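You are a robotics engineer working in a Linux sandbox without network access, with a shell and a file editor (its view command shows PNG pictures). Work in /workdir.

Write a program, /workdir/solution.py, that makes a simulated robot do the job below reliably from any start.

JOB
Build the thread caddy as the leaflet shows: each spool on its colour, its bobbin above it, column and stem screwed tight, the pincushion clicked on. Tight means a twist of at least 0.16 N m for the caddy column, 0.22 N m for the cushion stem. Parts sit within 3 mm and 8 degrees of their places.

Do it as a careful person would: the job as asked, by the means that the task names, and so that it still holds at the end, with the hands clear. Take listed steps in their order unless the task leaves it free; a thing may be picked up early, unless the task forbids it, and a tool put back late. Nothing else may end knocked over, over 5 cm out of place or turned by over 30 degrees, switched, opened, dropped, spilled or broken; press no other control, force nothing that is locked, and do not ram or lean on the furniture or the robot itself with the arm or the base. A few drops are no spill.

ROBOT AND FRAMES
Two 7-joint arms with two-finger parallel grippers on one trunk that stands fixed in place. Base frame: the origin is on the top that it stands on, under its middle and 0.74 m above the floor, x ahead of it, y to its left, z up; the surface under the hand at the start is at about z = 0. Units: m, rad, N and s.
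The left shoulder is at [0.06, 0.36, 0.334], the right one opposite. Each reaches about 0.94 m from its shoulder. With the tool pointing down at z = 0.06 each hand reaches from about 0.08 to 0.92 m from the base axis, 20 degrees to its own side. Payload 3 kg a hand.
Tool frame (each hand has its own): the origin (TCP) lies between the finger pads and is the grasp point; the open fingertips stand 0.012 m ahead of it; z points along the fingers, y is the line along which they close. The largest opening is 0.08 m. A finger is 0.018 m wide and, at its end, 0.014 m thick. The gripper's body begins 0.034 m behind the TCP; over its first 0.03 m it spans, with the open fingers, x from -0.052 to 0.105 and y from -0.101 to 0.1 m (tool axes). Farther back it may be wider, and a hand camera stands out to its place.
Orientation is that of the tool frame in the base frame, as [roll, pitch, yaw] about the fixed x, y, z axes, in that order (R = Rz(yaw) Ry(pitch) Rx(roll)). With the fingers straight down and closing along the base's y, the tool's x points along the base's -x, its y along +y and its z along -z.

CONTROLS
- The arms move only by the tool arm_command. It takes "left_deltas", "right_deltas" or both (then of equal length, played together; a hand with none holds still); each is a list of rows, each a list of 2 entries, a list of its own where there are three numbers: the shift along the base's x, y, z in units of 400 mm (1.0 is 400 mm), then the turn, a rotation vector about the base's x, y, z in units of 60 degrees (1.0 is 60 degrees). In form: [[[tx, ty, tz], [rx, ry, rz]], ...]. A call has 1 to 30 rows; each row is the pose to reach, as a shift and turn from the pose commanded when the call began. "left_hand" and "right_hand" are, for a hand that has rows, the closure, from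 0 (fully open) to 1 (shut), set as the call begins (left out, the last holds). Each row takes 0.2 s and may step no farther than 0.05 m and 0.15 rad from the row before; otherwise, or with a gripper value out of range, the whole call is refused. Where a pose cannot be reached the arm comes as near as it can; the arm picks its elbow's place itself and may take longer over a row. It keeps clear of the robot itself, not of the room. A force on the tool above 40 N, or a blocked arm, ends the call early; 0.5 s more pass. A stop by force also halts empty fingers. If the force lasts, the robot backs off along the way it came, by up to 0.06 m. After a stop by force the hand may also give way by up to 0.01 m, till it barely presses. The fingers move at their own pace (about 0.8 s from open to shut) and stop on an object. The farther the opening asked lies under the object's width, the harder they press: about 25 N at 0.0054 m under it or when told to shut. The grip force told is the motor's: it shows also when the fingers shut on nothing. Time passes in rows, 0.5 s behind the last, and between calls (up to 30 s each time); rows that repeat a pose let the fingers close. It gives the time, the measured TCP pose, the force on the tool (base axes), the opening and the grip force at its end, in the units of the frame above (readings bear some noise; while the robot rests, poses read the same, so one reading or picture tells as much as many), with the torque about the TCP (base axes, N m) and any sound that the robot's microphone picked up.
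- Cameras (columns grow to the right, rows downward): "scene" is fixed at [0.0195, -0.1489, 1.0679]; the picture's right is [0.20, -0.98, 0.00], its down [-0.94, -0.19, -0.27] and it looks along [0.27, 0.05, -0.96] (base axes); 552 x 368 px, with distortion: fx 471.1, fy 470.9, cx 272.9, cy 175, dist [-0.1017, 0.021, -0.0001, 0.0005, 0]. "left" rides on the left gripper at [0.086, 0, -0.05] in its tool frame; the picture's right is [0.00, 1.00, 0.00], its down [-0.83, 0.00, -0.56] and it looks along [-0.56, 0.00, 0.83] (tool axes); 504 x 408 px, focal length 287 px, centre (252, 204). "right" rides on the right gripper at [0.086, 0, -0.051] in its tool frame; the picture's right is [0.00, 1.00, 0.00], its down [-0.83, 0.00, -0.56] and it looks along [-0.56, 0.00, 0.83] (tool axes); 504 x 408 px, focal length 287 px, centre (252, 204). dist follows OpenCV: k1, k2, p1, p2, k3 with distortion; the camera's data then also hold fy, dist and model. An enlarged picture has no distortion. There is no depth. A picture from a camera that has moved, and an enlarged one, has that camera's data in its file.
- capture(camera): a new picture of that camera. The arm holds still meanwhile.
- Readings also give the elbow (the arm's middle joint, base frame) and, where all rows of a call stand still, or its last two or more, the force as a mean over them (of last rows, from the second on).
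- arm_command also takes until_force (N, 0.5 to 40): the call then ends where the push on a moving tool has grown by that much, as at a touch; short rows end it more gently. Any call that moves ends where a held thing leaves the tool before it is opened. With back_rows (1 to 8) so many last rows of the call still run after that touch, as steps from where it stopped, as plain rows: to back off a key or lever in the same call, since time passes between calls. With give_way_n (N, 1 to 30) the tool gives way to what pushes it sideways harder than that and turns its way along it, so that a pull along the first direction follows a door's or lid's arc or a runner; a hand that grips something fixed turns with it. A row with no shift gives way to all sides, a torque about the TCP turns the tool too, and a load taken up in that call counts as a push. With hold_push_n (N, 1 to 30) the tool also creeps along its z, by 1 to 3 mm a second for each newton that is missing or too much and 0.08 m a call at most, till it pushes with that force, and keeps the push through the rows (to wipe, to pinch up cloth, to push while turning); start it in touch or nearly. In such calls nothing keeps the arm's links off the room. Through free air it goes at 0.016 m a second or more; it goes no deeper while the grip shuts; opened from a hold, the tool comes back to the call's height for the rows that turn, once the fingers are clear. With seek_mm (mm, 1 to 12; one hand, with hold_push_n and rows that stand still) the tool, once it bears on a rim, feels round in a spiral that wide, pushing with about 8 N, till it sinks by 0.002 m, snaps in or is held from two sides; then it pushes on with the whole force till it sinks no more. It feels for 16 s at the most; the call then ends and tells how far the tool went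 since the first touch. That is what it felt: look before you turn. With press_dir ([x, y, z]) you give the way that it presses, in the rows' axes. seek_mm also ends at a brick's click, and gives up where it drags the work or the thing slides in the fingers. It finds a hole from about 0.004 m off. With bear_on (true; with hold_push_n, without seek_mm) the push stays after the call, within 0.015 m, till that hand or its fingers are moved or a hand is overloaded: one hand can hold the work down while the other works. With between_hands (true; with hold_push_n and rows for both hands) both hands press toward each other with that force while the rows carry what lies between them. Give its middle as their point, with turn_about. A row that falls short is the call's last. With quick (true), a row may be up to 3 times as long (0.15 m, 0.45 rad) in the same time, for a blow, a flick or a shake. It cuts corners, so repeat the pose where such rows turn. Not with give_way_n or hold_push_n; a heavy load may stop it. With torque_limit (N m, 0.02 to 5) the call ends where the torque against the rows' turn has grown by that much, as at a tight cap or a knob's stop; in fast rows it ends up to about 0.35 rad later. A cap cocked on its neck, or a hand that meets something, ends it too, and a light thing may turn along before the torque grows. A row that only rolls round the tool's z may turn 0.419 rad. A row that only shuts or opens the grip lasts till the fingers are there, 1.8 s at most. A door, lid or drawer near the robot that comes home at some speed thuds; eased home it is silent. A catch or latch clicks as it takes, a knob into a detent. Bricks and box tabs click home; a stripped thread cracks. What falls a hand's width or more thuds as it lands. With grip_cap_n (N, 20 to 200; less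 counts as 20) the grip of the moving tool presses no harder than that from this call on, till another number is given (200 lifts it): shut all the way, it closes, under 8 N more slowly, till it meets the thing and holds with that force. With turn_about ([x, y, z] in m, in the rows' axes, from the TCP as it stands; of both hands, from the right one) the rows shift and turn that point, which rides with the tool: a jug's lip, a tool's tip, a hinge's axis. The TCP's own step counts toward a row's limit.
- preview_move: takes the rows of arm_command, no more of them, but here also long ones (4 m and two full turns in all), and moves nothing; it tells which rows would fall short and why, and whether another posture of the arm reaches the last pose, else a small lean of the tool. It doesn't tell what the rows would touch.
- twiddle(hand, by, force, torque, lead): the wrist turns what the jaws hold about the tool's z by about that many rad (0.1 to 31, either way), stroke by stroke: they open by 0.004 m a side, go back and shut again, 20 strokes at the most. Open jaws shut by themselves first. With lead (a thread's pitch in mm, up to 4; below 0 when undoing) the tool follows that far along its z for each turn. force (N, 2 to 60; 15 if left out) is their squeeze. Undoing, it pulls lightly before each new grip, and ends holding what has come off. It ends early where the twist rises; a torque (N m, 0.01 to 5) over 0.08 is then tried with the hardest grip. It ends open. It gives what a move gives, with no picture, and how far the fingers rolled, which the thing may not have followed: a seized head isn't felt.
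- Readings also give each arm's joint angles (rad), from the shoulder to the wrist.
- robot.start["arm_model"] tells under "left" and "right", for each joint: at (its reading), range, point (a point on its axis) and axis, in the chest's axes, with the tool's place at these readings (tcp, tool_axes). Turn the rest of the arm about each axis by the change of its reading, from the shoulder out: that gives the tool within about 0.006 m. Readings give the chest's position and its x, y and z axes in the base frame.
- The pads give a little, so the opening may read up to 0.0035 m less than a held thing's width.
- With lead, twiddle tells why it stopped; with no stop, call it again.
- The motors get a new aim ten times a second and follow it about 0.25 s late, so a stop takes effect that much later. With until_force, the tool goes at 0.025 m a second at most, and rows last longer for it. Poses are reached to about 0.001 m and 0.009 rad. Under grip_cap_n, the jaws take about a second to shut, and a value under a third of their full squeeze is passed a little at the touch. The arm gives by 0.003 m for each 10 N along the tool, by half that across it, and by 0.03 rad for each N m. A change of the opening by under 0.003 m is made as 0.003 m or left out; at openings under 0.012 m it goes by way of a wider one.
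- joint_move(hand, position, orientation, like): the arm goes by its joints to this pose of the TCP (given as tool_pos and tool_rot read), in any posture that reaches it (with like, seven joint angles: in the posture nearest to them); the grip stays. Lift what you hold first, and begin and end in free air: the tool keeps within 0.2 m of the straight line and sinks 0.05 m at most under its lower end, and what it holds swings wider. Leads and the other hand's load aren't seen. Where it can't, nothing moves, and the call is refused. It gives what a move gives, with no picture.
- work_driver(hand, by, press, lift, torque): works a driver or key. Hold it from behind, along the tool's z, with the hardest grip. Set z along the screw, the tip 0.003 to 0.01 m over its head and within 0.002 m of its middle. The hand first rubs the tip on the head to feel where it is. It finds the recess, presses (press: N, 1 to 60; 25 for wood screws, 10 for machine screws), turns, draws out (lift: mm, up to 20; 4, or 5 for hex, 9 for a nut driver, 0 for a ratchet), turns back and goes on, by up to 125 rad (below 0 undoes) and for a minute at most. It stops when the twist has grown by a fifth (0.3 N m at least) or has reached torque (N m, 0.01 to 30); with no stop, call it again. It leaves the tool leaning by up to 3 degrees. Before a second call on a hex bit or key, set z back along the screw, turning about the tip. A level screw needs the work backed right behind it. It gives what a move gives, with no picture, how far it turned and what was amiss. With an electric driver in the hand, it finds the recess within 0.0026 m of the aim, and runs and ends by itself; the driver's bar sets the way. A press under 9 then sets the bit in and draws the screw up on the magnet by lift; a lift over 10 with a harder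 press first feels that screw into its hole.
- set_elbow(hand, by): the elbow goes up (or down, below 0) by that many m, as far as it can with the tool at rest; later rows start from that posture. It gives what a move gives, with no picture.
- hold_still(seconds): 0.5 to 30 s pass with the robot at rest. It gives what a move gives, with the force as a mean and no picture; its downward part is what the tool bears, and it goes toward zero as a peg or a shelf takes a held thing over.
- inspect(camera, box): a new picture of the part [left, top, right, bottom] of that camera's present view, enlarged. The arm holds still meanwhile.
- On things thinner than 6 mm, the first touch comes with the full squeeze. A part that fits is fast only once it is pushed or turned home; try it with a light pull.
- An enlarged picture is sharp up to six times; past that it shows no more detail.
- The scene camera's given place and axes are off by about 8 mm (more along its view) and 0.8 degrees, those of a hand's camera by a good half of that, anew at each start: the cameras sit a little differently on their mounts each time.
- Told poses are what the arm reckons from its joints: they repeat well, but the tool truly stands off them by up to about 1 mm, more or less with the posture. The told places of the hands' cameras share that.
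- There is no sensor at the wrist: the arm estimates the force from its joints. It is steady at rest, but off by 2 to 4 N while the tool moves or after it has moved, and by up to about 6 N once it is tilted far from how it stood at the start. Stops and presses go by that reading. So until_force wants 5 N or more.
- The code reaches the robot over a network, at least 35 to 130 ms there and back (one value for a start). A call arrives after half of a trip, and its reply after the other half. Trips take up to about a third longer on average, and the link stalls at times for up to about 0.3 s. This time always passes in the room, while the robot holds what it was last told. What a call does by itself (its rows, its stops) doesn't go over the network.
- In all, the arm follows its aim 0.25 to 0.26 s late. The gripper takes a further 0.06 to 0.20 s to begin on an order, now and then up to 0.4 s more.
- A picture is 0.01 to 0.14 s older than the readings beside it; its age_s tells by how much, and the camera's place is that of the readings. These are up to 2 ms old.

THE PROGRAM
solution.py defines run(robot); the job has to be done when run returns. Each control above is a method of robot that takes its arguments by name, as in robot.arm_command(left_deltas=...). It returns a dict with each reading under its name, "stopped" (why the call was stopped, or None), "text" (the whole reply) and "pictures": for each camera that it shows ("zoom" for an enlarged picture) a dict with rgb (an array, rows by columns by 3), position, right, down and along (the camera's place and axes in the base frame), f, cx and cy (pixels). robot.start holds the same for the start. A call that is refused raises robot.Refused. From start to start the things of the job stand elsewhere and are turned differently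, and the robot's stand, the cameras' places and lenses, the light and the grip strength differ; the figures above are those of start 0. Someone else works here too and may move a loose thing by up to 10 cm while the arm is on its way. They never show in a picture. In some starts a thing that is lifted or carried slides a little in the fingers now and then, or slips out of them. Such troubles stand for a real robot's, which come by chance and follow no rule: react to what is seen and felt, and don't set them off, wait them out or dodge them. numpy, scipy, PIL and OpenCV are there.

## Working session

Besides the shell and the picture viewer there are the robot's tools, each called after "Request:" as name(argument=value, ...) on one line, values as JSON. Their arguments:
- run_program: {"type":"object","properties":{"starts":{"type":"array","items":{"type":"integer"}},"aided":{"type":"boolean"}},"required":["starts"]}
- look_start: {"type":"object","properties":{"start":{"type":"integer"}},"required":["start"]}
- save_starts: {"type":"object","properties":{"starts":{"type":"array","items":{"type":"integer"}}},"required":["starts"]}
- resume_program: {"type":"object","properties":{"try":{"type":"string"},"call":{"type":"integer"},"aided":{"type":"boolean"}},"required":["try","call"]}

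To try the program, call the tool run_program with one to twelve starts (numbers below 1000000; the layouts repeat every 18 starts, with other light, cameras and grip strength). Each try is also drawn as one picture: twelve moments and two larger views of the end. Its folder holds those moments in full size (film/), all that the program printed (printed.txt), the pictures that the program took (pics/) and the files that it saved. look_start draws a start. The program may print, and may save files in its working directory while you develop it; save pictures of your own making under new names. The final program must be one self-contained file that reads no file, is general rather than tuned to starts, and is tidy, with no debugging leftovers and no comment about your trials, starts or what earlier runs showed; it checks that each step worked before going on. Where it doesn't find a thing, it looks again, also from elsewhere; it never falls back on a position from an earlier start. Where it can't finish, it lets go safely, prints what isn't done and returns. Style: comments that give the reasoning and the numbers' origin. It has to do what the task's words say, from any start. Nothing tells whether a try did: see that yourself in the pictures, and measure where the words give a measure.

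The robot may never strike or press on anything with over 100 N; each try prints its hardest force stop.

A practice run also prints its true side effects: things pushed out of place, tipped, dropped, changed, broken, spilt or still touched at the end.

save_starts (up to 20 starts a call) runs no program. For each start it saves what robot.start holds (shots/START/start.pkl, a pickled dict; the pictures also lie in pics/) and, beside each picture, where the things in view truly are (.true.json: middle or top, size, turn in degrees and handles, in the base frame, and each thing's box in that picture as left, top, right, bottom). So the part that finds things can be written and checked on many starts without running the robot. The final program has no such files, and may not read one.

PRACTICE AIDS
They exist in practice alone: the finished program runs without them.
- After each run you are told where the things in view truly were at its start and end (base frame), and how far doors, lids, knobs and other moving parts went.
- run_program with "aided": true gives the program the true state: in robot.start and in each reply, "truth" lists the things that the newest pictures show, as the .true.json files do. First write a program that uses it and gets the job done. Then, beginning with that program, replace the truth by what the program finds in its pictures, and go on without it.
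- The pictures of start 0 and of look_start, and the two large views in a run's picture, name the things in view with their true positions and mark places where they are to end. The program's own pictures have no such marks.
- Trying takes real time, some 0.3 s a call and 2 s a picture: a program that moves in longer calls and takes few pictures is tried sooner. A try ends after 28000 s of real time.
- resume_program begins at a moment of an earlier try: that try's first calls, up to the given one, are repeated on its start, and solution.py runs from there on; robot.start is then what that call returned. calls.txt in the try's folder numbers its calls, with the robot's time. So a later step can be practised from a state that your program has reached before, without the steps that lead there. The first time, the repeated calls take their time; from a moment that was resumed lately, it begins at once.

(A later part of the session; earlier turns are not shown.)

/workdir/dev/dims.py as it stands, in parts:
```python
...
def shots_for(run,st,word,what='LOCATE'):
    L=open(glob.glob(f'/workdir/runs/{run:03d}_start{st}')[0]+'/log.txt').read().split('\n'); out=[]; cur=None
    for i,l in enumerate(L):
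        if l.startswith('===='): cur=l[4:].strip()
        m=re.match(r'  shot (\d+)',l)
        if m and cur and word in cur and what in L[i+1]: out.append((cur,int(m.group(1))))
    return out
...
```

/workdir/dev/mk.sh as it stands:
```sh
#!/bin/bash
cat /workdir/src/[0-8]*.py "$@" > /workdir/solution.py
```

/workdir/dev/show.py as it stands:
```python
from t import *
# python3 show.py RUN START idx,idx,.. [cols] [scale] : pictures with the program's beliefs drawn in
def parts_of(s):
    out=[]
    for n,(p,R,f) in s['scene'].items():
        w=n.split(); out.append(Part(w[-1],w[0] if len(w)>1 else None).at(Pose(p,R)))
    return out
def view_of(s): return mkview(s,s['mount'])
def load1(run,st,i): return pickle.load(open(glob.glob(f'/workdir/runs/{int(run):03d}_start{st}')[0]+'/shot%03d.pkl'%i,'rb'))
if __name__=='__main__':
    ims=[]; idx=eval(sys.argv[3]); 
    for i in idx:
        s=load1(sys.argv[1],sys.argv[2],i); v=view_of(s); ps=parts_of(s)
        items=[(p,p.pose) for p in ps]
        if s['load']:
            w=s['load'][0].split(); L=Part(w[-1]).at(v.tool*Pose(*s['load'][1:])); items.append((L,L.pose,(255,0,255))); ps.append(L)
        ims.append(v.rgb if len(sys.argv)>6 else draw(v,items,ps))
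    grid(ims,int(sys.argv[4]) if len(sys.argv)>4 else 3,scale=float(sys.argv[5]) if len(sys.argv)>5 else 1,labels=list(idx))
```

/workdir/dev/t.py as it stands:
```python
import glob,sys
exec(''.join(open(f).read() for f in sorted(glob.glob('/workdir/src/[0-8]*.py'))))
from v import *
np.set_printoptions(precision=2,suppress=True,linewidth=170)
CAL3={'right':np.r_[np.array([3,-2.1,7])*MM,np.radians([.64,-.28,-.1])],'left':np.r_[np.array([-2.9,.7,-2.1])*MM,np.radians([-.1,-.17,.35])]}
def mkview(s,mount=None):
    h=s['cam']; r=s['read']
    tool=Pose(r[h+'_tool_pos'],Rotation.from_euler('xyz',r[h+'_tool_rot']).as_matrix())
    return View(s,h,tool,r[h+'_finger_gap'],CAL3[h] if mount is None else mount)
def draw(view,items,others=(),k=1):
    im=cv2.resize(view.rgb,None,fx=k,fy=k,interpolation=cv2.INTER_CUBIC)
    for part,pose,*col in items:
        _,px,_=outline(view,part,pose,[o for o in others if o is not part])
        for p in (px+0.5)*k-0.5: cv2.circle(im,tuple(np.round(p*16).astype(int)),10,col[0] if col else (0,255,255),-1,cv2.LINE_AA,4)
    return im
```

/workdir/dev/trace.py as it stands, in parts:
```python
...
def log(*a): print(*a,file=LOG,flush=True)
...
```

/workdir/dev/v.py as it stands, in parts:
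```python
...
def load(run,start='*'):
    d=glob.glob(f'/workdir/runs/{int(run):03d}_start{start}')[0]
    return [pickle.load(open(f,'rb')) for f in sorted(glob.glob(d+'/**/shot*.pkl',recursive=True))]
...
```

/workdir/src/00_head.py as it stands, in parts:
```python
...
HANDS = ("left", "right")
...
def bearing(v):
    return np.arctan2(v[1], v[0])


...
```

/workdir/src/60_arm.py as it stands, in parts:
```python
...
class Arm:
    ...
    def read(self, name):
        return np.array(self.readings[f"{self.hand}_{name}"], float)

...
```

View /workdir/runs/017_start22/film.png

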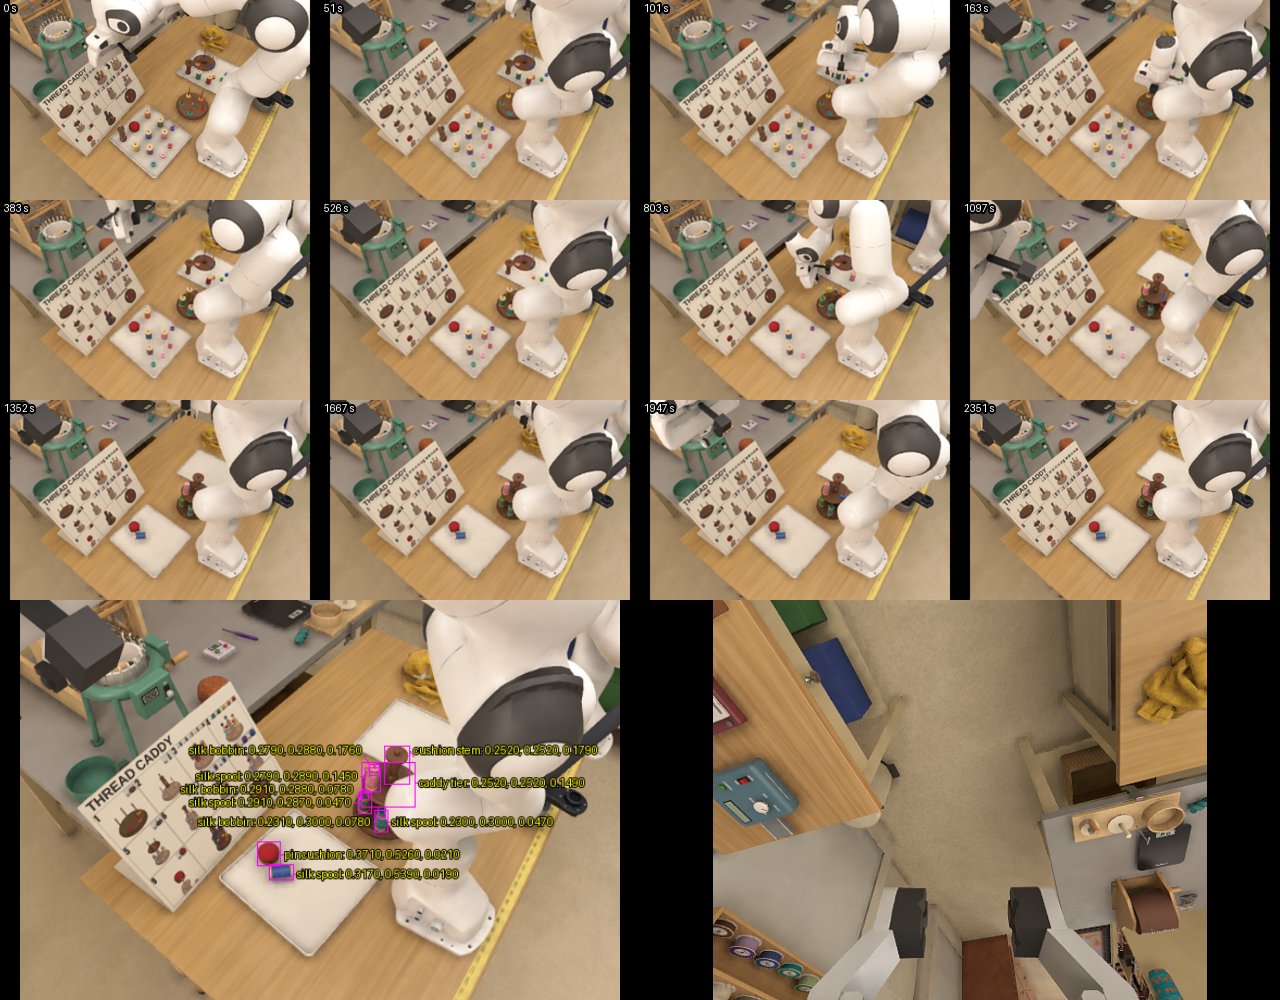

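```bash
cd /workdir/dev && cat > sm.py <<'E'
import sys,re,glob
# one line per part: python3 sm.py RUN [START ...]
run=int(sys.argv[1])
for d in sorted(glob.glob(f'/workdir/runs/{run:03d}_start*')):
    if sys.argv[2:] and d.split('start')[-1] not in sys.argv[2:]: continue
    print('##',d.split('/')[-1])
    try: txt=open(d+'/log.txt').read()
    except FileNotFoundError: continue
    for sec in txt.split('====  ')[1:]:
        name=sec.split('\n')[0]; ts=[int(x) for x in re.findall(r' c\d+ t(\d+)',sec)] or [0]
        f=lambda k:[float(x) for x in re.findall(k+r' (-?[\d.]+)',sec)]
        mn=lambda k:'%.2f'%min(f(k)) if f(k) else '  - '
        seat=re.findall(r'SEAT [\d.]+ (\[.*?\])',sec)
        F=[[float(y) for y in x.split()] for x in re.findall(r' F\[(.*?)\]',sec)] or [[0,0,0]]
        pl=' '.join(a+':'+b for a,b in re.findall(r"DEST (N|\[)[^lr]*? ([lr] [\d.]+)",sec.replace('yaw','')))
        print(f"{name:14}{ts[-1]-ts[0]:4}s L{mn('LOCATE')} H{mn('HOLD')}/{len(f('HOLD'))} A{mn('ANCHOR')}/{len(f('ANCHOR'))} S{mn('SEAT')} {' '.join('%.1f'%float(x) for x in seat[-1][1:-1].split()) if seat else '':15} feel {' '.join('%.1f'%x for x in f('FEEL left')[:8])} Fxy {max((a*a+b*b)**.5 for a,b,c in F):.0f} Fz {max(c for a,b,c in F):.0f} {pl[:40]}",
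              'REF%d'%sec.count('REFUSED') if 'REFUSED' in sec else '', ' '.join(set(re.findall(r'heard: ([\w ,]+)',sec))), '!'*sec.count('SETBACK'))
E
python3 sm.py 17
```

```text
## 017_start18
column         253s L0.78 H0.73/3 A0.92/1 S0.76 -1.5 -0.4 -0.9  feel -0.0 1.5 Fxy 5 Fz 7 N:l 0.20   
teal spool      33s L0.79 H0.80/3 A0.84/1 S0.90 -0.1 -0.3 0.1   feel -0.1 0.2 0.3 Fxy 2 Fz 1 N:l 0.82   
green spool     34s L0.74 H0.85/3 A0.85/1 S0.81 -0.3 0.7 0.3    feel 0.5 0.4 1.0 Fxy 2 Fz 2 N:l 0.74   
yellow spool    37s L0.81 H0.68/3 A0.88/1 S0.92 0.3 -0.4 0.1    feel 0.2 -0.7 -0.0 Fxy 1 Fz 2 N:l 1.14   
orange spool    35s L0.78 H0.75/3 A0.91/1 S0.89 0.5 -0.2 0.3    feel 0.0 0.7 0.2 Fxy 2 Fz 4 N:l 0.86   
red spool       32s L0.83 H0.80/3 A0.83/1 S0.93 0.4 -0.3 0.4    feel 0.1 0.3 0.1 Fxy 2 Fz 2 N:l 1.11   
teal bobbin     31s L0.89 H0.89/3 A0.78/1 S0.91 0.6 -0.3 0.5    feel 0.1 -0.1 0.6 Fxy 3 Fz 2 N:r 1.02   
green bobbin    42s L0.83 H0.82/3 A0.81/1 S0.81 0.2 -0.4 0.6    feel 0.1 0.3 0.5 Fxy 2 Fz 2 N:l 0.64 REF1  
yellow bobbin   37s L0.98 H0.84/3 A0.87/1 S0.94 0.0 -0.0 1.3    feel 0.3 -0.1 1.2 Fxy 4 Fz 6 N:r 3.44 REF1  
orange bobbin   32s L0.87 H0.86/3 A0.89/1 S0.81 -0.1 -0.2 0.6   feel 0.3 0.1 0.6 Fxy 2 Fz 2 N:l 0.61   
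red bobbin      70s L0.87 H0.91/5 A0.91/1 S0.88 0.1 -0.4 0.7    feel 0.7 1.8 0.4 -0.1 0.5 Fxy 3 Fz 2 [:r 0.79 N:l 0.62   
tier            34s L0.89 H0.78/3 A0.67/1 S0.83 0.2 -0.1 0.2    feel 0.1 -0.2 0.6 Fxy 2 Fz 2 N:l 0.54   
stem           143s L0.79 H0.70/3 A0.88/1 S0.68 -0.7 0.1 -0.1   feel 0.6 3.0 Fxy 4 Fz 7 N:l 0.20   
pink spool      35s L0.77 H0.82/3 A0.92/1 S0.87 0.1 0.1 0.2     feel 0.1 0.0 -0.2 Fxy 4 Fz 1 N:r 1.09   
purple spool    36s L0.72 H0.77/3 A0.94/1 S0.91 -0.0 0.3 0.1    feel -0.7 0.4 0.2 Fxy 2 Fz 3 N:l 1.17   
blue spool      92s L0.76 H0.84/3 A0.93/1 S0.95 0.2 0.1 0.0     feel 0.4 -0.2 0.4 Fxy 3 Fz 2 N:l 1.25   !
pink bobbin     33s L0.78 H0.88/3 A0.66/1 S0.78 0.2 -0.3 0.5    feel 0.2 0.2 0.1 Fxy 3 Fz 2 N:r 1.04   
purple bobbin   38s L0.88 H0.89/3 A0.93/1 S0.86 -0.0 -0.1 0.5   feel -0.1 0.6 0.1 Fxy 2 Fz 2 N:l 3.40   
blue bobbin     35s L0.92 H0.88/3 A0.93/1 S0.93 0.5 -0.2 -0.1   feel 0.2 0.3 0.4 Fxy 2 Fz 5 N:l 1.08 REF1  
cushion        313s L0.84 H0.84/4 A0.70/1 S  -                  feel 0.1 0.5 Fxy 9 Fz 30 N:l 0.34 [:l 0.55  snap !!!!!!
## 017_start20
column         234s L0.77 H0.67/4 A0.92/1 S0.68 0.0 0.3 0.3     feel 0.0 1.2 Fxy 4 Fz 7 N:l 0.20 N:l 0.20   
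teal spool      37s L0.81 H0.79/3 A0.80/1 S0.86 0.1 0.5 0.4     feel -0.2 -0.0 0.4 Fxy 3 Fz 3 N:r 0.74   
green spool     28s L0.80 H0.79/3 A0.88/1 S0.82 0.0 0.5 0.7     feel -0.1 -0.2 1.0 Fxy 4 Fz 5 N:r 0.78   
yellow spool    34s L0.81 H0.77/3 A0.81/1 S0.80 -0.2 0.2 0.4    feel -0.4 -0.2 0.2 Fxy 5 Fz 2 N:r 1.06   
orange spool    33s L0.82 H0.79/3 A0.86/1 S0.92 -0.1 0.3 0.9    feel 0.4 -0.1 0.9 Fxy 4 Fz 5 N:r 0.87   
red spool       39s L0.75 H0.83/3 A0.86/1 S0.91 0.6 0.3 0.6     feel -0.2 0.2 0.2 Fxy 3 Fz 3 N:l 1.63   
teal bobbin     31s L0.85 H0.89/3 A0.80/1 S0.89 -0.2 0.4 0.6    feel 0.0 0.4 0.5 Fxy 3 Fz 3 N:r 0.96   
green bobbin    35s L0.84 H0.88/3 A0.83/1 S0.82 -0.1 0.0 0.2    feel 0.4 0.3 -0.1 Fxy 2 Fz 4 N:l 0.64   
yellow bobbin   27s L0.97 H0.83/3 A0.81/1 S0.94 0.0 0.1 1.8     feel 0.3 0.0 0.9 Fxy 3 Fz 3 N:l 3.55   
orange bobbin   29s L0.87 H0.89/3 A0.84/1 S0.78 0.1 -0.1 0.7    feel 0.4 -0.1 0.6 Fxy 2 Fz 3 N:l 0.62   
red bobbin      51s L0.81 H0.86/5 A0.85/1 S0.90 -0.3 -0.1 0.8   feel 0.1 1.0 0.4 0.1 0.7 Fxy 3 Fz 7 [:r 0.94 N:r 0.62   
tier            36s L0.92 H0.90/3 A0.66/1 S0.88 -0.4 -0.2 -0.2  feel 0.4 0.4 0.0 Fxy 3 Fz 3 N:l 0.20   
stem           152s L0.78 H0.68/3 A0.88/1 S0.75 -0.0 0.4 -0.1   feel -0.0 3.5 Fxy 5 Fz 6 N:r 0.20   
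pink spool      35s L0.83 H0.80/3 A0.90/1 S0.83 -0.6 0.4 0.2    feel 0.1 -0.4 -0.0 Fxy 4 Fz 2 N:r 1.14   
purple spool    31s L0.80 H0.83/3 A0.92/1 S0.93 -0.6 -0.2 -0.0  feel 0.2 0.2 0.1 Fxy 4 Fz 3 N:r 1.26   
blue spool      29s L0.79 H0.84/3 A0.95/1 S0.92 -0.2 -0.1 0.2   feel 0.1 0.1 0.4 Fxy 4 Fz 3 N:r 1.20   
pink bobbin     21s L0.75 H0.90/3 A0.69/1 S0.84 -0.1 0.2 0.5    feel 0.3 -0.0 1.0 Fxy 4 Fz 6 N:r 0.99   
purple bobbin   35s L0.79 H0.86/3 A0.64/1 S0.80 -0.1 -0.7 1.0   feel 0.2 -0.4 0.7 Fxy 3 Fz 5 N:l 1.00   
blue bobbin     24s L0.87 H0.89/3 A0.63/1 S0.84 -0.6 0.5 0.5    feel -0.3 0.2 0.3 Fxy 2 Fz 4 N:l 1.01   
cushion        449s L0.88 H0.88/3 A0.70/1 S  -                  feel -0.3 1.2 Fxy 10 Fz 30 N:r 0.34  thud, thud, thud, thud snap !!!!!!!!!!
## 017_start22
column         278s L0.65 H0.71/6 A0.93/1 S0.73 -0.4 0.9 -1.0   feel 0.2 0.2 0.2 1.5 Fxy 3 Fz 5 [:l 0.20 [:l 0.20 N:r 0.20   
teal spool      27s L0.80 H0.82/3 A0.79/1 S0.86 -0.4 0.1 0.4    feel -0.0 0.2 0.4 Fxy 2 Fz 2 N:r 0.82   
green spool     24s L0.81 H0.81/3 A0.89/1 S0.91 0.1 -0.5 0.2    feel -0.1 -0.1 0.4 Fxy 2 Fz 2 N:r 1.06   
yellow spool    37s L0.73 H0.66/3 A0.87/1 S0.92 0.0 -0.3 0.6    feel 0.3 -0.1 0.6 Fxy 2 Fz 3 N:l 1.16   
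orange spool    98s L0.82 H0.82/3 A0.86/1 S0.94 -0.5 0.4 -0.1   feel -0.2 -0.7 0.2 Fxy 2 Fz 2 N:r 1.09 REF1  !
red spool       31s L0.78 H0.80/3 A0.86/1 S0.91 -0.3 -0.1 0.3   feel 0.2 0.2 -0.4 Fxy 2 Fz 2 N:r 1.63   
teal bobbin     64s L0.88 H0.83/5 A0.82/1 S0.87 0.3 -0.1 0.5    feel -0.1 -0.3 -0.0 -0.3 0.3 Fxy 3 Fz 3 [:l 1.32 N:r 0.69   
green bobbin    29s L0.85 H0.85/3 A0.86/1 S0.85 -0.0 0.6 1.0    feel 0.5 0.4 0.7 Fxy 2 Fz 2 N:r 0.62   
yellow bobbin   73s L0.80 H0.85/5 A0.85/1 S0.78 0.3 0.1 0.6     feel -0.1 0.4 -0.1 0.6 0.5 Fxy 4 Fz 2 [:l 0.66 N:r 0.63 REF2  
orange bobbin   24s L0.86 H0.91/3 A0.81/1 S0.82 0.0 0.7 0.7     feel 0.3 0.6 1.0 Fxy 2 Fz 2 N:r 0.61   
red bobbin     112s L0.75 H0.69/7 A0.90/1 S0.84 0.1 0.6 0.7     feel 0.8 0.7 0.0 0.7 0.2 0.2 0.7 Fxy 3 Fz 6 [:r 0.94 [:l 1.36 N:r 0.62   
tier            34s L0.94 H0.91/3 A0.73/1 S0.92 -0.1 -0.2 -0.2  feel 0.4 -0.3 0.1 Fxy 1 Fz 2 N:r 0.20   
stem           156s L0.76 H0.66/3 A0.86/1 S0.66 -0.1 -0.2 -0.3  feel 0.0 2.8 Fxy 3 Fz 6 N:r 0.20   
pink spool      44s L0.79 H0.81/4 A0.75/2 S0.86 -0.1 0.5 -0.1   feel 0.2 5.3 -0.2 0.3 Fxy 2 Fz 2 N:r 1.15   
purple spool    35s L0.70 H0.81/3 A0.92/1 S0.87 0.5 0.1 1.0     feel 0.1 0.4 0.3 Fxy 4 Fz 6 N:l 1.56   
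blue spool      54s L0.79 H  - /0 A  - /0 S  -                  feel 0.2 Fxy 3 Fz 3    !
pink bobbin     30s L0.90 H0.82/3 A0.83/1 S0.96 0.2 -0.8 2.0    feel -0.3 0.0 1.7 Fxy 3 Fz 5 N:l 3.49   
purple bobbin   27s L0.89 H0.87/3 A0.95/1 S0.90 0.6 -0.3 1.6    feel 0.2 -0.3 0.9 Fxy 4 Fz 8 N:l 1.96   
blue bobbin   1071s L0.88 H0.88/3 A0.63/1 S  -                  feel 0.1 0.4 0.4 Fxy 3 Fz 4 N:r 2.28   !!!!!!
## 017_start5
column         247s L0.78 H0.74/3 A0.92/1 S0.76 -0.9 -0.1 -0.6  feel 0.5 1.3 Fxy 5 Fz 7 N:l 0.33   
teal spool      39s L0.76 H0.81/3 A0.85/1 S0.91 0.6 0.3 0.4     feel -0.3 -0.3 0.4 Fxy 3 Fz 2 N:r 0.79   
green spool     27s L0.75 H0.81/3 A0.82/1 S0.76 -0.3 0.2 0.3    feel -0.7 0.2 0.7 Fxy 3 Fz 2 N:r 0.75   
yellow spool    28s L0.77 H0.77/3 A0.89/1 S0.94 0.4 -0.1 0.3    feel -0.4 -0.5 0.4 Fxy 3 Fz 4 N:r 1.15   
orange spool    39s L0.78 H0.75/3 A0.92/1 S0.90 0.1 0.4 0.7     feel -0.0 0.2 0.5 Fxy 3 Fz 3 N:l 0.80   
red spool       27s L0.79 H0.82/3 A0.86/1 S0.86 -0.3 -0.3 0.6   feel -0.2 -0.0 -0.1 Fxy 4 Fz 4 N:l 2.74   
teal bobbin     43s L0.82 H0.87/3 A0.81/1 S0.86 -0.3 -0.0 -0.3  feel 0.6 -0.3 0.1 Fxy 3 Fz 2 N:r 0.60   !
green bobbin    31s L0.86 H0.87/3 A0.84/1 S0.84 -0.1 0.3 0.5    feel -0.1 -0.5 0.2 Fxy 4 Fz 2 N:l 0.67   
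yellow bobbin   24s L0.83 H0.88/3 A0.83/1 S0.79 0.5 -0.1 0.8    feel 0.2 -0.2 0.2 Fxy 3 Fz 4 N:l 1.02   
orange bobbin   24s L0.88 H0.93/3 A0.85/1 S0.79 0.2 -0.2 0.6    feel -0.4 -0.3 0.3 Fxy 3 Fz 2 N:l 0.68   
red bobbin      33s L0.90 H0.85/3 A0.78/1 S0.87 -0.2 0.7 0.4    feel -0.2 0.0 0.9 Fxy 4 Fz 3 N:r 0.97   
tier            39s L0.92 H0.89/3 A0.70/1 S0.91 0.4 -0.5 -0.1   feel 0.6 -0.1 -0.1 Fxy 3 Fz 2 N:l 0.20   
stem           151s L0.77 H0.62/3 A0.88/1 S0.74 -0.6 0.5 -0.2   feel 0.1 2.5 Fxy 4 Fz 4 N:r 0.20   
pink spool      37s L0.72 H0.79/3 A0.94/1 S0.89 0.2 -0.3 0.5    feel 1.9 0.0 0.2 Fxy 3 Fz 2 N:r 1.32   
purple spool    32s L0.73 H0.81/3 A0.92/1 S0.88 -0.2 -0.0 0.1   feel -0.2 0.1 0.5 Fxy 2 Fz 3 N:r 1.27   
blue spool      33s L0.78 H0.83/3 A0.94/1 S0.93 0.4 0.4 0.2     feel -0.1 -0.3 0.3 Fxy 3 Fz 2 N:r 1.17   
pink bobbin     23s L0.79 H0.85/3 A0.96/1 S0.84 0.0 0.1 1.5     feel 0.2 -0.7 0.3 Fxy 3 Fz 2 N:r 1.03   
purple bobbin   64s L0.82 H0.85/8 A0.65/6 S0.80 0.1 -0.8 0.2    feel -0.1 7.2 7.8 7.6 7.5 8.1 -0.6 0.5 Fxy 3 Fz 3 N:r 1.00   
blue bobbin     31s L0.84 H0.89/3 A0.63/1 S0.87 -0.4 0.7 1.2    feel 0.1 0.2 0.9 Fxy 3 Fz 4 N:r 1.02   
cushion       1180s L0.83 H0.85/3 A0.64/1 S  -                  feel -0.5 1.8 Fxy 11 Fz 29 N:l 0.34  thud snap !!!!!!!!!!!
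```

```bash
cd /workdir && sed -n '/====  purple bobbin/,/====  blue bobbin/p' runs/017_start5/log.txt | grep -v "joint  ->" | grep -E "shot|HOLD|ANCHOR|FEEL|SEAT|until|LOOKOUT" | cut -c1-110; grep -E "ANCHOR" runs/017_start5/log.txt | tail -14
```

```text
  shot 136 f 769
  shot 137 f 600
  c614 t952 r arm_c {'until_force': 7} -> [278.5 260.8  20.6] gap 30.4 F[-1.5  1.9  1.1] g0  
  FEEL left -0.1
  shot 138 f 530
  HOLD 0.90 [3.75 0.27 15.82 | sw -14.3 side 0.0]
  shot 139 f 530
  HOLD 0.85 [3.79 0.42 15.61 | sw -14.0 side 0.1]
  shot 140 f 530
  HOLD 0.86 [4.11 0.25 15.32 | sw -13.9 side 0.1]
  shot 141 f 548
  ANCHOR 0.67 [309.5 82.1 109.1 | ax 0.0 0.0 | yaw -4.6]
  c629 t965 r arm_c {'until_force': 7} -> [329.6  42.1 204.2] gap 19.2 F[-2.   1.3 -0.2] g31  stopped in row 5
  c630 t966 r arm_c {'until_force': 7} -> [329.4  42.  204.2] gap 19.2 F[-1.8  1.7  1.1] g32  stopped in row 4
  FEEL left 7.2
  shot 142 f 526
  HOLD 0.85 [4.09 0.15 15.18 | sw -14.3 side 0.1]
  shot 143 f 547
  ANCHOR 0.70 [309.5 82.4 108.7 | ax 0.0 0.0 | yaw -4.8]
  c641 t974 r arm_c {'until_force': 7} -> [329.   42.7 204.2] gap 19.2 F[ 0.  -0.5  1.1] g32  stopped in row 5
  FEEL left 7.8
  shot 144 f 526
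  HOLD 0.85 [4.52 0.32 15.14 | sw -14.6 side 0.1]
  shot 145 f 546
  ANCHOR 0.68 [309.5 82.0 109.0 | ax 0.0 0.0 | yaw -4.7]
  c649 t980 r arm_c {'until_force': 7} -> [330.4  42.1 204.4] gap 19.2 F[-0.9 -0.7  0.4] g33  stopped in row 5
  c650 t981 r arm_c {'until_force': 7} -> [330.8  42.3 204.4] gap 19.2 F[-1.1  0.   0.9] g32  stopped in row 4
  FEEL left 7.6
  shot 146 f 525
  HOLD 0.85 [4.49 0.00 15.32 | sw -14.8 side 0.1]
  shot 147 f 540
  ANCHOR 0.68 [309.7 82.2 108.8 | ax 0.0 0.0 | yaw -4.7]
  c660 t988 r arm_c {'until_force': 7} -> [327.7  41.7 204.3] gap 19.2 F[-2.4  0.8  2.6] g32  stopped in row 5
  FEEL left 7.5
  shot 148 f 525
  HOLD 0.86 [4.42 0.53 14.98 | sw -15.1 side 0.1]
  shot 149 f 537
  ANCHOR 0.70 [309.4 82.5 108.4 | ax 0.0 0.0 | yaw -4.9]
  c668 t993 r arm_c {'until_force': 7} -> [329.3  43.9 204.1] gap 19.2 F[0.1 0.  1.6] g32  stopped in row 4 (r
  FEEL left 8.1
  shot 150 f 525
  HOLD 0.86 [4.54 0.22 14.99 | sw -15.2 side 0.1]
  shot 151 f 537
  ANCHOR 0.65 [310.6 79.9 110.1 | ax 0.0 0.0 | yaw -4.5]
  c679 t1001 r arm_c {'until_force': 7} -> [330.6  38.  197.2] gap 19.2 F[-0.9  0.4  1. ] g32  
  FEEL left -0.6
  c680 t1002 r arm_c {'until_force': 7} -> [330.3  38.2 186.3] gap 19.2 F[ 0.1 -0.1  2.3] g32  
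  FEEL left 0.5
  LOOKOUT [-17.32 -10.     0.  ]
  shot 152 f 669
  SEAT 0.80 [ 0.1  -0.78  0.24] [329.9 39.3 170.1 | ax 0.0 0.0 | yaw -4.5]
  ANCHOR 0.70 [310.8 79.4 22.2 | ax 0.0 0.0 | yaw -1.8]
  ANCHOR 0.88 [311.5 78.9 109.9 | ax 0.0 0.0 | yaw -1.9]
  ANCHOR 0.94 [311.3 79.0 109.7 | ax 0.0 0.0 | yaw -4.7]
  ANCHOR 0.92 [311.4 78.9 109.8 | ax 0.0 0.0 | yaw -4.6]
  ANCHOR 0.94 [311.4 78.6 109.9 | ax 0.0 0.0 | yaw -4.7]
  ANCHOR 0.96 [311.3 79.0 109.7 | ax 0.0 0.0 | yaw -4.4]
  ANCHOR 0.67 [309.5 82.1 109.1 | ax 0.0 0.0 | yaw -4.6]
  ANCHOR 0.70 [309.5 82.4 108.7 | ax 0.0 0.0 | yaw -4.8]
  ANCHOR 0.68 [309.5 82.0 109.0 | ax 0.0 0.0 | yaw -4.7]
  ANCHOR 0.68 [309.7 82.2 108.8 | ax 0.0 0.0 | yaw -4.7]
  ANCHOR 0.70 [309.4 82.5 108.4 | ax 0.0 0.0 | yaw -4.9]
  ANCHOR 0.65 [310.6 79.9 110.1 | ax 0.0 0.0 | yaw -4.5]
  ANCHOR 0.63 [311.7 78.7 109.5 | ax 0.0 0.0 | yaw -4.6]
  ANCHOR 0.64 [310.5 79.4 135.8 | ax 0.0 0.0 | yaw -4.6]
```

```bash
cd /workdir/dev && python3 show.py 17 5 141,143,158,165 2 1.3 && cp ../tmp/a.png ../tmp/b.png && python3 show.py 17 5 141,143,158,165 2 1.3 raw
```

```text
(no output)
```

View /workdir/tmp/b.png

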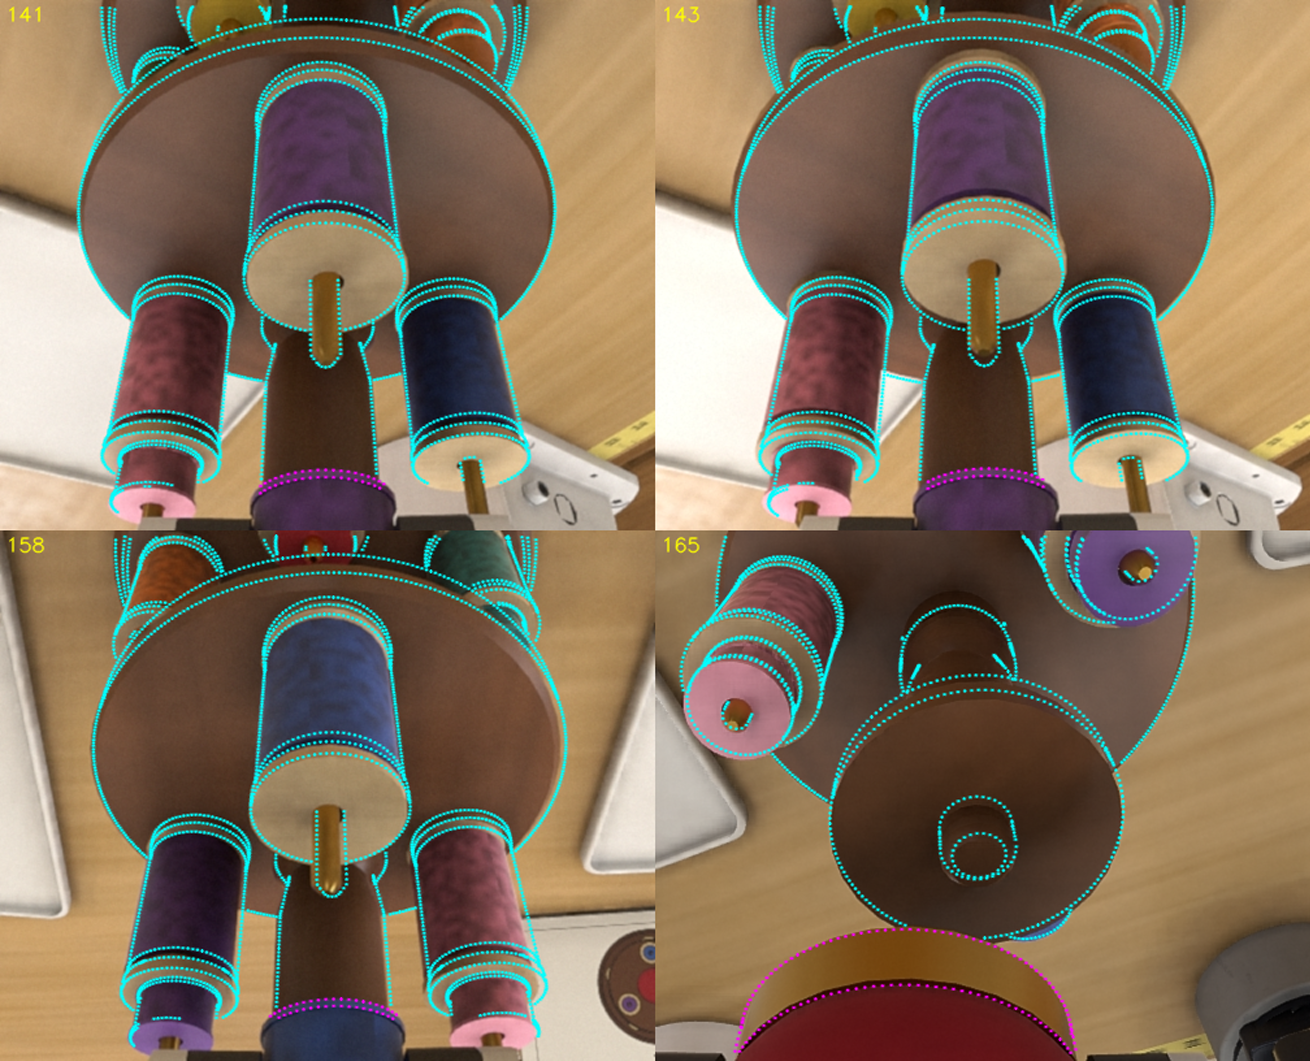

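```bash
cd /workdir && for s in 18 20 22 5; do echo "## $s"; sed -n '/====  red bobbin/,/====  purple spool/p' runs/017_start$s/log.txt | grep -E "====|ANCHOR|SEAT|twidd|rolled|hold_push" | sed 's/{.hand.*}//; s/{.by.*}//' | cut -c1-190; done; sed -n '/====  column/,/====  teal spool/p' runs/017_start5/log.txt | grep -E "twidd|rolled|hold_push|FEEL" | sed 's/{.by.*}//' | cut -c1-190
```

```text
## 18
====  red bobbin
  ANCHOR 0.91 [256.7 -125.3 -0.5 | ax 0.0 0.0 | yaw 3.9]
  SEAT 0.88 [ 0.14 -0.36  0.73] [203.9 -128.9 71.5 | ax 0.0 0.0 | yaw 3.9]
====  tier
  ANCHOR 0.67 [257.0 -125.5 21.7 | ax 0.0 0.0 | yaw 3.9]
  SEAT 0.83 [ 0.21 -0.05  0.17] [257.0 -125.5 109.7 | ax 0.0 0.0 | yaw 4.2]
====  stem
  ANCHOR 0.88 [257.3 -125.4 110.0 | ax 0.0 0.0 | yaw 4.1]
  c490 t746 l arm_c {'hold_push_n': 6} -> [ 257.3 -126.   219.2] gap 46.2 F[-0.9  4.   7.1] g43  
  c491 t814 l twidd  -> [ 256.7 -124.5  216.5] gap 70.5 F[-0.3 -0.4  0.4] g0  
     TEXT fingers rolled: 19.199 strokes: 7
  c492 t853 l twidd  -> [ 257.1 -125.3  215. ] gap 69.9 F[-0.3  0.9  1. ] g0  the twist at the wrist rose to the torque asked for
     TEXT fingers rolled: 5.445 strokes: 4
  SEAT 0.68 [-0.67  0.09 -0.14] [257.3 -125.4 136.0 | ax 0.0 0.0 | yaw 4.1]
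====  pink spool
  ANCHOR 0.92 [257.3 -126.3 110.2 | ax 0.0 0.0 | yaw 2.1]
  SEAT 0.87 [0.1  0.06 0.21] [278.4 -86.6 120.2 | ax 0.0 0.0 | yaw 2.1]
====  purple spool
## 20
====  red bobbin
  ANCHOR 0.85 [314.4 19.8 -0.2 | ax 0.0 0.0 | yaw 3.3]
  SEAT 0.90 [-0.26 -0.09  0.76] [261.5 16.7 71.8 | ax 0.0 0.0 | yaw 3.3]
====  tier
  ANCHOR 0.66 [314.1 20.2 22.2 | ax 0.0 0.0 | yaw 3.3]
  SEAT 0.88 [-0.42 -0.21 -0.22] [314.1 20.2 110.2 | ax 0.0 0.0 | yaw 3.5]
====  stem
  ANCHOR 0.88 [314.6 20.1 110.5 | ax 0.0 0.0 | yaw 3.4]
  c493 t702 r arm_c {'hold_push_n': 6} -> [315.4  20.  219.7] gap 46.8 F[-2.8  0.1  5.6] g25  
  c494 t767 r twidd  -> [315.1  19.4 217. ] gap 71.0 F[-2.6  2.   0.5] g0  
     TEXT fingers rolled: 16.93 strokes: 6
  c495 t815 r twidd  -> [314.9  19.9 215.4] gap 71.5 F[-2.8  0.2  0.8] g0  the twist at the wrist rose to the torque asked for
     TEXT fingers rolled: 8.133 strokes: 5
  SEAT 0.75 [-0.02  0.44 -0.12] [314.6 20.1 136.5 | ax 0.0 0.0 | yaw 3.4]
====  pink spool
  ANCHOR 0.90 [314.5 20.1 110.3 | ax 0.0 0.0 | yaw 5.7]
  SEAT 0.83 [-0.62  0.43  0.18] [333.1 61.1 120.3 | ax 0.0 0.0 | yaw 5.7]
====  purple spool
## 22
====  red bobbin
  ANCHOR 0.90 [252.0 251.9 -0.3 | ax 0.0 0.0 | yaw 6.2]
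  SEAT 0.84 [0.08 0.59 0.66] [199.3 246.2 71.7 | ax 0.0 0.0 | yaw 6.2]
====  tier
  ANCHOR 0.73 [252.2 252.1 22.2 | ax 0.0 0.0 | yaw 6.2]
  SEAT 0.92 [-0.14 -0.18 -0.18] [252.2 252.1 110.2 | ax 0.0 0.0 | yaw 6.2]
====  stem
  ANCHOR 0.86 [252.1 251.8 110.5 | ax 0.0 0.0 | yaw 6.1]
  c628 t919 r arm_c {'hold_push_n': 6} -> [252.6 251.9 219.4] gap 46.8 F[-1.5 -3.1  6.1] g38  
  c629 t988 r twidd  -> [252.  251.4 215.5] gap 71.3 F[ 0.  -0.5 -2.6] g0  
     TEXT fingers rolled: 19.024 strokes: 7
  c630 t1036 r twidd  -> [252.1 252.  214.7] gap 71.6 F[-0.7 -0.6 -0.6] g0  the twist at the wrist rose to the torque asked for
     TEXT fingers rolled: 6.126 strokes: 5
  SEAT 0.66 [-0.13 -0.17 -0.28] [252.1 251.8 136.5 | ax 0.0 0.0 | yaw 6.1]
====  pink spool
  ANCHOR 0.75 [252.1 251.7 110.2 | ax 0.0 0.0 | yaw 0.2]
  ANCHOR 0.95 [252.3 251.8 110.0 | ax 0.0 0.0 | yaw -6.1]
  SEAT 0.86 [-0.15  0.51 -0.15] [278.8 288.1 120.0 | ax 0.0 0.0 | yaw -6.1]
====  purple spool
## 5
====  red bobbin
  ANCHOR 0.78 [311.0 79.0 -0.1 | ax 0.0 0.0 | yaw -1.8]
  SEAT 0.87 [-0.2   0.66  0.43] [258.1 80.7 71.9 | ax 0.0 0.0 | yaw -1.8]
====  tier
  ANCHOR 0.70 [310.8 79.4 22.2 | ax 0.0 0.0 | yaw -1.8]
  SEAT 0.91 [ 0.36 -0.47 -0.12] [310.8 79.4 110.2 | ax 0.0 0.0 | yaw -1.9]
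====  stem
  ANCHOR 0.88 [311.5 78.9 109.9 | ax 0.0 0.0 | yaw -1.9]
  c470 t674 r arm_c {'hold_push_n': 6} -> [311.5  79.  218.2] gap 46.5 F[-3.3  3.   4.3] g32  
  c471 t738 r twidd  -> [311.2  79.1 214.6] gap 70.7 F[-1.4  0.8  1.4] g0  
     TEXT fingers rolled: 16.93 strokes: 6
  c472 t788 r twidd  -> [311.1  79.2 211.7] gap 71.1 F[ 0.4  0.1 -0.6] g0  the twist at the wrist rose to the torque asked for
     TEXT fingers rolled: 8.133 strokes: 5
  SEAT 0.74 [-0.56  0.45 -0.17] [311.5 78.9 135.9 | ax 0.0 0.0 | yaw -1.9]
====  pink spool
  ANCHOR 0.94 [311.3 79.0 109.7 | ax 0.0 0.0 | yaw -4.7]
  SEAT 0.89 [ 0.2  -0.29  0.5 ] [337.0 116.0 119.7 | ax 0.0 0.0 | yaw -4.7]
====  purple spool
  FEEL left 0.5
  FEEL left 1.3
  c77 t135 l arm_c {'hold_push_n': 6} -> [310.7  79.4 118.1] gap 28.7 F[-3.4  3.5  6.5] g32  
  c78 t196 l twidd  -> [310.7  79.  113.8] gap 45.1 F[-1.6  0.2  1.5] g0  
     TEXT fingers rolled: 15.708 strokes: 6
  c79 t244 l twidd  -> [311.1  79.1 112. ] gap 45.1 F[ 0.7 -1.7  0.5] g0  the twist at the wrist rose to the torque asked for
     TEXT fingers rolled: 8.587 strokes: 5
```

```bash
cd /workdir/dev && cat > y1.py <<'E'
import pickle,glob,sys
run=int(sys.argv[1])
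for st in sys.argv[2:]:
    print('##',st); last={}
    for i,f in enumerate(sorted(glob.glob(f'/workdir/runs/{run:03d}_start{st}/shot*.pkl'))[:170]):
        s=pickle.load(open(f,'rb'))
        for t in s['truth'] or []:
            n=t['name']
            if any(k in n for k in ('column','tier','stem','foot','base')):
                if not last: print(t)
                y=t.get('yaw',t.get('turn'))
                if n not in last or abs(last[n]-y)>0.5: print(i,n,y,t['centre'],s['load'] and s['load'][0]); last[n]=y
E
python3 y1.py 17 22 18 20 | cut -c1-250
```

```text
## 22
{'name': 'caddy tier', 'centre': [0.385, -0.035, 0.043], 'size': [0.128, 0.128, 0.078], 'yaw': -84.0, 'tilt': 0, 'foot_top_z': [0.004, 0.082]}
0 caddy tier -84.0 [0.385, -0.035, 0.043] None
0 caddy column -88.0 [0.369, 0.596, 0.065] None
128 caddy tier -83.0 [0.322, 0.291, 0.207] tier
130 caddy tier -84.0 [0.252, 0.252, 0.149] None
137 caddy tier -96.0 [0.252, 0.252, 0.149] None
## 18
{'name': 'caddy tier', 'centre': [0.383, -0.416, 0.043], 'size': [0.128, 0.128, 0.078], 'yaw': -85.0, 'tilt': 0, 'foot_top_z': [0.004, 0.082]}
0 caddy tier -85.0 [0.383, -0.416, 0.043] None
100 caddy tier -86.0 [0.256, -0.126, 0.208] tier
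110 caddy tier -88.0 [0.257, -0.125, 0.149] None
168 caddy tier -21.0 [0.396, 0.449, 0.277] cushion
## 20
{'name': 'caddy tier', 'centre': [0.446, -0.255, 0.043], 'size': [0.128, 0.128, 0.078], 'yaw': -79.0, 'tilt': 0, 'foot_top_z': [0.004, 0.082]}
0 caddy tier -79.0 [0.446, -0.255, 0.043] None
101 caddy tier -87.0 [0.315, 0.02, 0.208] tier
104 caddy tier -86.0 [0.314, 0.02, 0.149] None
111 caddy tier -84.0 [0.314, 0.02, 0.149] None
160 caddy tier -83.0 [0.249, -0.794, 0.629] None
164 caddy tier -71.0 [0.396, -0.301, 0.275] cushion
166 caddy tier 109.0 [0.421, 0.202, 0.285] cushion
168 caddy tier -82.0 [0.246, -0.79, 0.627] None
```

```bash
cd /workdir && grep -n twiddle runs/017_start22/calls.txt runs/017_start5/calls.txt | cut -c1-200; head -3 runs/017_start5/calls.txt | cut -c1-200; grep -E "ANCHOR" runs/015_start{18,20}/log.txt | grep -E " 1(09|10)\.[0-9] \|" | awk '{print $1,$NF}' | uniq | head -12
cat > dev/e11.py <<'E'


def run(robot):
    s=robot.start; print([k for k in s])
    hand=min(HANDS,key=lambda h:s[h+'_tool_pos'][2])
    def cmd(rz,n=3,**k):
        r=robot.arm_command(**{hand+'_deltas':[[[0,0,0],[0,0,rz/(np.pi/3)]]]*n},**k)
        R=Rotation.from_euler('xyz',r[hand+'_tool_rot']).as_matrix()
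        print(f"rz {rz:.3f} yaw {np.degrees(bearing(R[:,0])):.2f} M {r[hand+'_moment']} F {r[hand+'_ft_force']} gap {r[hand+'_finger_gap']} q7 {r[hand+'_joint angles'][6]}",r['stopped'] or '',[l for l in r['text'].split('\n') if 'heard' in l])
        return r
    def truth():
        r=robot.inspect(camera=hand,box=[210,170,294,238])
        print('  truth',[(t['name'],t['yaw']) for t in r.get('truth',[]) if 'silk' not in t['name']],len(r.get('truth',[])))
    truth()
    cmd(0); cmd(0,8,**{hand+'_hand':1.0}); cmd(0)
    for i in range(45):
        r=cmd(-0.004 if i<20 else -0.015)
        if i%10==9: truth()
        if 'crack' in r['text']: break
    truth()
    cmd(0,5,**{hand+'_hand':0.3}); cmd(0)
E
dev/mk.sh dev/e11.py
```

```text
runs/017_start22/calls.txt:103:103 227.8 s twiddle
runs/017_start22/calls.txt:104:104 275.0 s twiddle
runs/017_start22/calls.txt:626:626 987.7 s twiddle
runs/017_start22/calls.txt:627:627 1036.1 s twiddle
runs/017_start5/calls.txt:78:78 196.3 s twiddle
runs/017_start5/calls.txt:79:79 244.2 s twiddle
runs/017_start5/calls.txt:471:471 738.5 s twiddle
runs/017_start5/calls.txt:472:472 788.5 s twiddle
1 1.8 s joint_move
2 4.3 s joint_move
3 5.9 s joint_move
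```

Request:
resume_program(try="017_start22", call=104, aided=true)

```text
start 22: the program ran to its end; ended at 335 s after 56 calls; force stops 0; side effects: none; picture: runs/018_start22/film.png
truly, at the start (base frame, m): caddy tier middle [0.385, -0.035, 0.043], turned -84.0 degrees; silk spool middle [0.282, 0.074, 0.029], turned -84.0 degrees; silk bobbin middle [0.194, 0.485, 0.01], turned -88.0 degrees; silk spool middle [0.37, 0.441, 0.029], turned -88.0 degrees; silk bobbin middle [0.281, 0.024, 0.01], turned 1.0 degrees; silk spool middle [0.291, 0.592, 0.029], turned -88.0 degrees; silk spool middle [0.296, 0.436, 0.029], turned -88.0 degrees; silk bobbin middle [0.24, 0.007, 0.01], turned 5.0 degrees; silk spool middle [0.341, 0.083, 0.029], turned -84.0 degrees; silk bobbin middle [0.191, 0.592, 0.01], turned -88.0 degrees; silk spool middle [0.293, 0.514, 0.029], turned -88.0 degrees; silk spool middle [0.24, 0.562, 0.029], turned -88.0 degrees; silk bobbin middle [0.242, 0.413, 0.01], turned 52.0 degrees; silk spool middle [0.243, 0.467, 0.029], turned -88.0 degrees; silk bobbin middle [0.187, 0.538, 0.01], turned -88.0 degrees; caddy column middle [0.369, 0.596, 0.065], turned -88.0 degrees
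truly, at the end (base frame, m): caddy tier middle [0.385, -0.035, 0.043], turned -84.0 degrees; silk spool middle [0.282, 0.074, 0.029], turned -84.0 degrees; silk bobbin middle [0.194, 0.485, 0.01], turned -88.0 degrees; silk spool middle [0.37, 0.441, 0.029], turned -88.0 degrees; silk bobbin middle [0.281, 0.024, 0.01], turned 1.0 degrees; silk spool middle [0.291, 0.592, 0.029], turned -88.0 degrees; silk spool middle [0.296, 0.436, 0.029], turned -88.0 degrees; silk bobbin middle [0.24, 0.007, 0.01], turned 5.0 degrees; silk bobbin middle [0.191, 0.592, 0.01], turned -88.0 degrees; silk spool middle [0.293, 0.514, 0.029], turned -88.0 degrees; silk bobbin middle [0.239, -0.041, 0.01], turned -84.0 degrees; silk spool middle [0.24, 0.562, 0.029], turned -88.0 degrees; silk bobbin middle [0.242, 0.413, 0.01], turned 52.0 degrees; silk spool middle [0.243, 0.467, 0.029], turned -88.0 degrees; silk bobbin middle [0.187, 0.538, 0.01], turned -88.0 degrees; caddy column middle [0.252, 0.251, 0.083], turned 148.0 degrees
, -1.9, 0.1] gap 0.0284 q7 -0.332  []
rz -0.015 yaw -80.33 M [0.14, -0.06, 0.3] F [0.8, -0.8, -0.6] gap 0.0284 q7 -0.314  []
rz -0.015 yaw -81.19 M [0.18, -0.16, 0.31] F [0.0, -1.1, -0.3] gap 0.0284 q7 -0.3  []
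rz -0.015 yaw -81.70 M [0.07, -0.23, 0.29] F [-0.8, -0.3, 0.6] gap 0.0284 q7 -0.291  []
rz -0.015 yaw -82.79 M [0.02, -0.25, 0.29] F [-0.6, 0.0, 0.6] gap 0.0284 q7 -0.276  []
rz -0.015 yaw -83.71 M [0.02, -0.31, 0.32] F [-1.3, -0.4, -0.5] gap 0.0284 q7 -0.262  []
rz -0.015 yaw -84.63 M [-0.07, -0.18, 0.32] F [0.1, 0.5, -0.2] gap 0.0284 q7 -0.246  []
rz -0.015 yaw -85.43 M [-0.1, -0.22, 0.31] F [-0.4, 0.7, -0.6] gap 0.0284 q7 -0.234  []
rz -0.015 yaw -86.29 M [-0.04, -0.17, 0.33] F [0.3, 0.1, 0.2] gap 0.0284 q7 -0.218  []
rz -0.015 yaw -87.20 M [-0.04, -0.21, 0.34] F [-0.1, 0.1, 0.0] gap 0.0284 q7 -0.204  []
  truth [('caddy tier', -84.0), ('caddy column', 149.0)] 16
rz -0.015 yaw -88.01 M [-0.07, -0.19, 0.37] F [0.1, -0.3, -0.5] gap 0.0284 q7 -0.192  []
rz -0.015 yaw -88.69 M [-0.03, -0.22, 0.38] F [-0.2, -0.6, 0.8] gap 0.0284 q7 -0.182  []
rz -0.015 yaw -89.50 M [-0.09, -0.06, 0.42] F [0.9, -0.3, -0.5] gap 0.0284 q7 -0.169  []
rz -0.015 yaw -90.41 M [-0.23, -0.15, 0.43] F [0.3, 0.4, -0.9] gap 0.0284 q7 -0.157  []
rz -0.015 yaw -91.10 M [-0.23, -0.12, 0.45] F [0.7, 0.3, -0.7] gap 0.0288 q7 -0.145  []
rz -0.015 yaw -91.79 M [-0.12, -0.13, 0.47] F [0.4, -0.3, -0.6] gap 0.0288 q7 -0.134  []
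rz -0.015 yaw -92.82 M [-0.15, -0.1, 0.5] F [0.8, -0.3, -1.0] gap 0.0288 q7 -0.119  []
rz -0.015 yaw -93.62 M [-0.2, -0.08, 0.41] F [0.1, 0.7, 0.4] gap 0.0284 q7 -0.108  []
rz -0.015 yaw -94.42 M [-0.06, -0.07, 0.43] F [0.4, 0.1, -0.2] gap 0.0288 q7 -0.098  []
rz -0.015 yaw -95.68 M [0.01, -0.07, 0.32] F [1.0, -2.1, -0.1] gap 0.0288 q7 -0.075  []
  truth [('caddy tier', -84.0), ('caddy column', 148.0)] 16
rz -0.015 yaw -96.31 M [-0.04, 0.03, 0.35] F [1.2, -0.4, 0.4] gap 0.0288 q7 -0.066  []
rz -0.015 yaw -97.40 M [-0.08, -0.01, 0.38] F [0.9, 0.8, -0.2] gap 0.0288 q7 -0.049  []
rz -0.015 yaw -98.49 M [-0.06, -0.1, 0.17] F [0.1, 0.1, -0.1] gap 0.0288 q7 -0.026  []
rz -0.015 yaw -98.89 M [-0.09, -0.16, 0.32] F [-0.6, -0.4, -0.5] gap 0.0288 q7 -0.021  []
rz -0.015 yaw -99.92 M [-0.03, -0.06, 0.31] F [0.3, -0.1, -0.3] gap 0.0288 q7 -0.007  []
  truth [('caddy tier', -84.0), ('caddy column', 148.0)] 16
rz 0.000 yaw -100.38 M [0.07, -0.06, 0.0] F [0.3, -0.6, -0.7] gap 0.0558 q7 0.002  []
rz 0.000 yaw -100.38 M [0.06, -0.06, 0.0] F [0.3, -0.5, -0.6] gap 0.0558 q7 0.002  []
```

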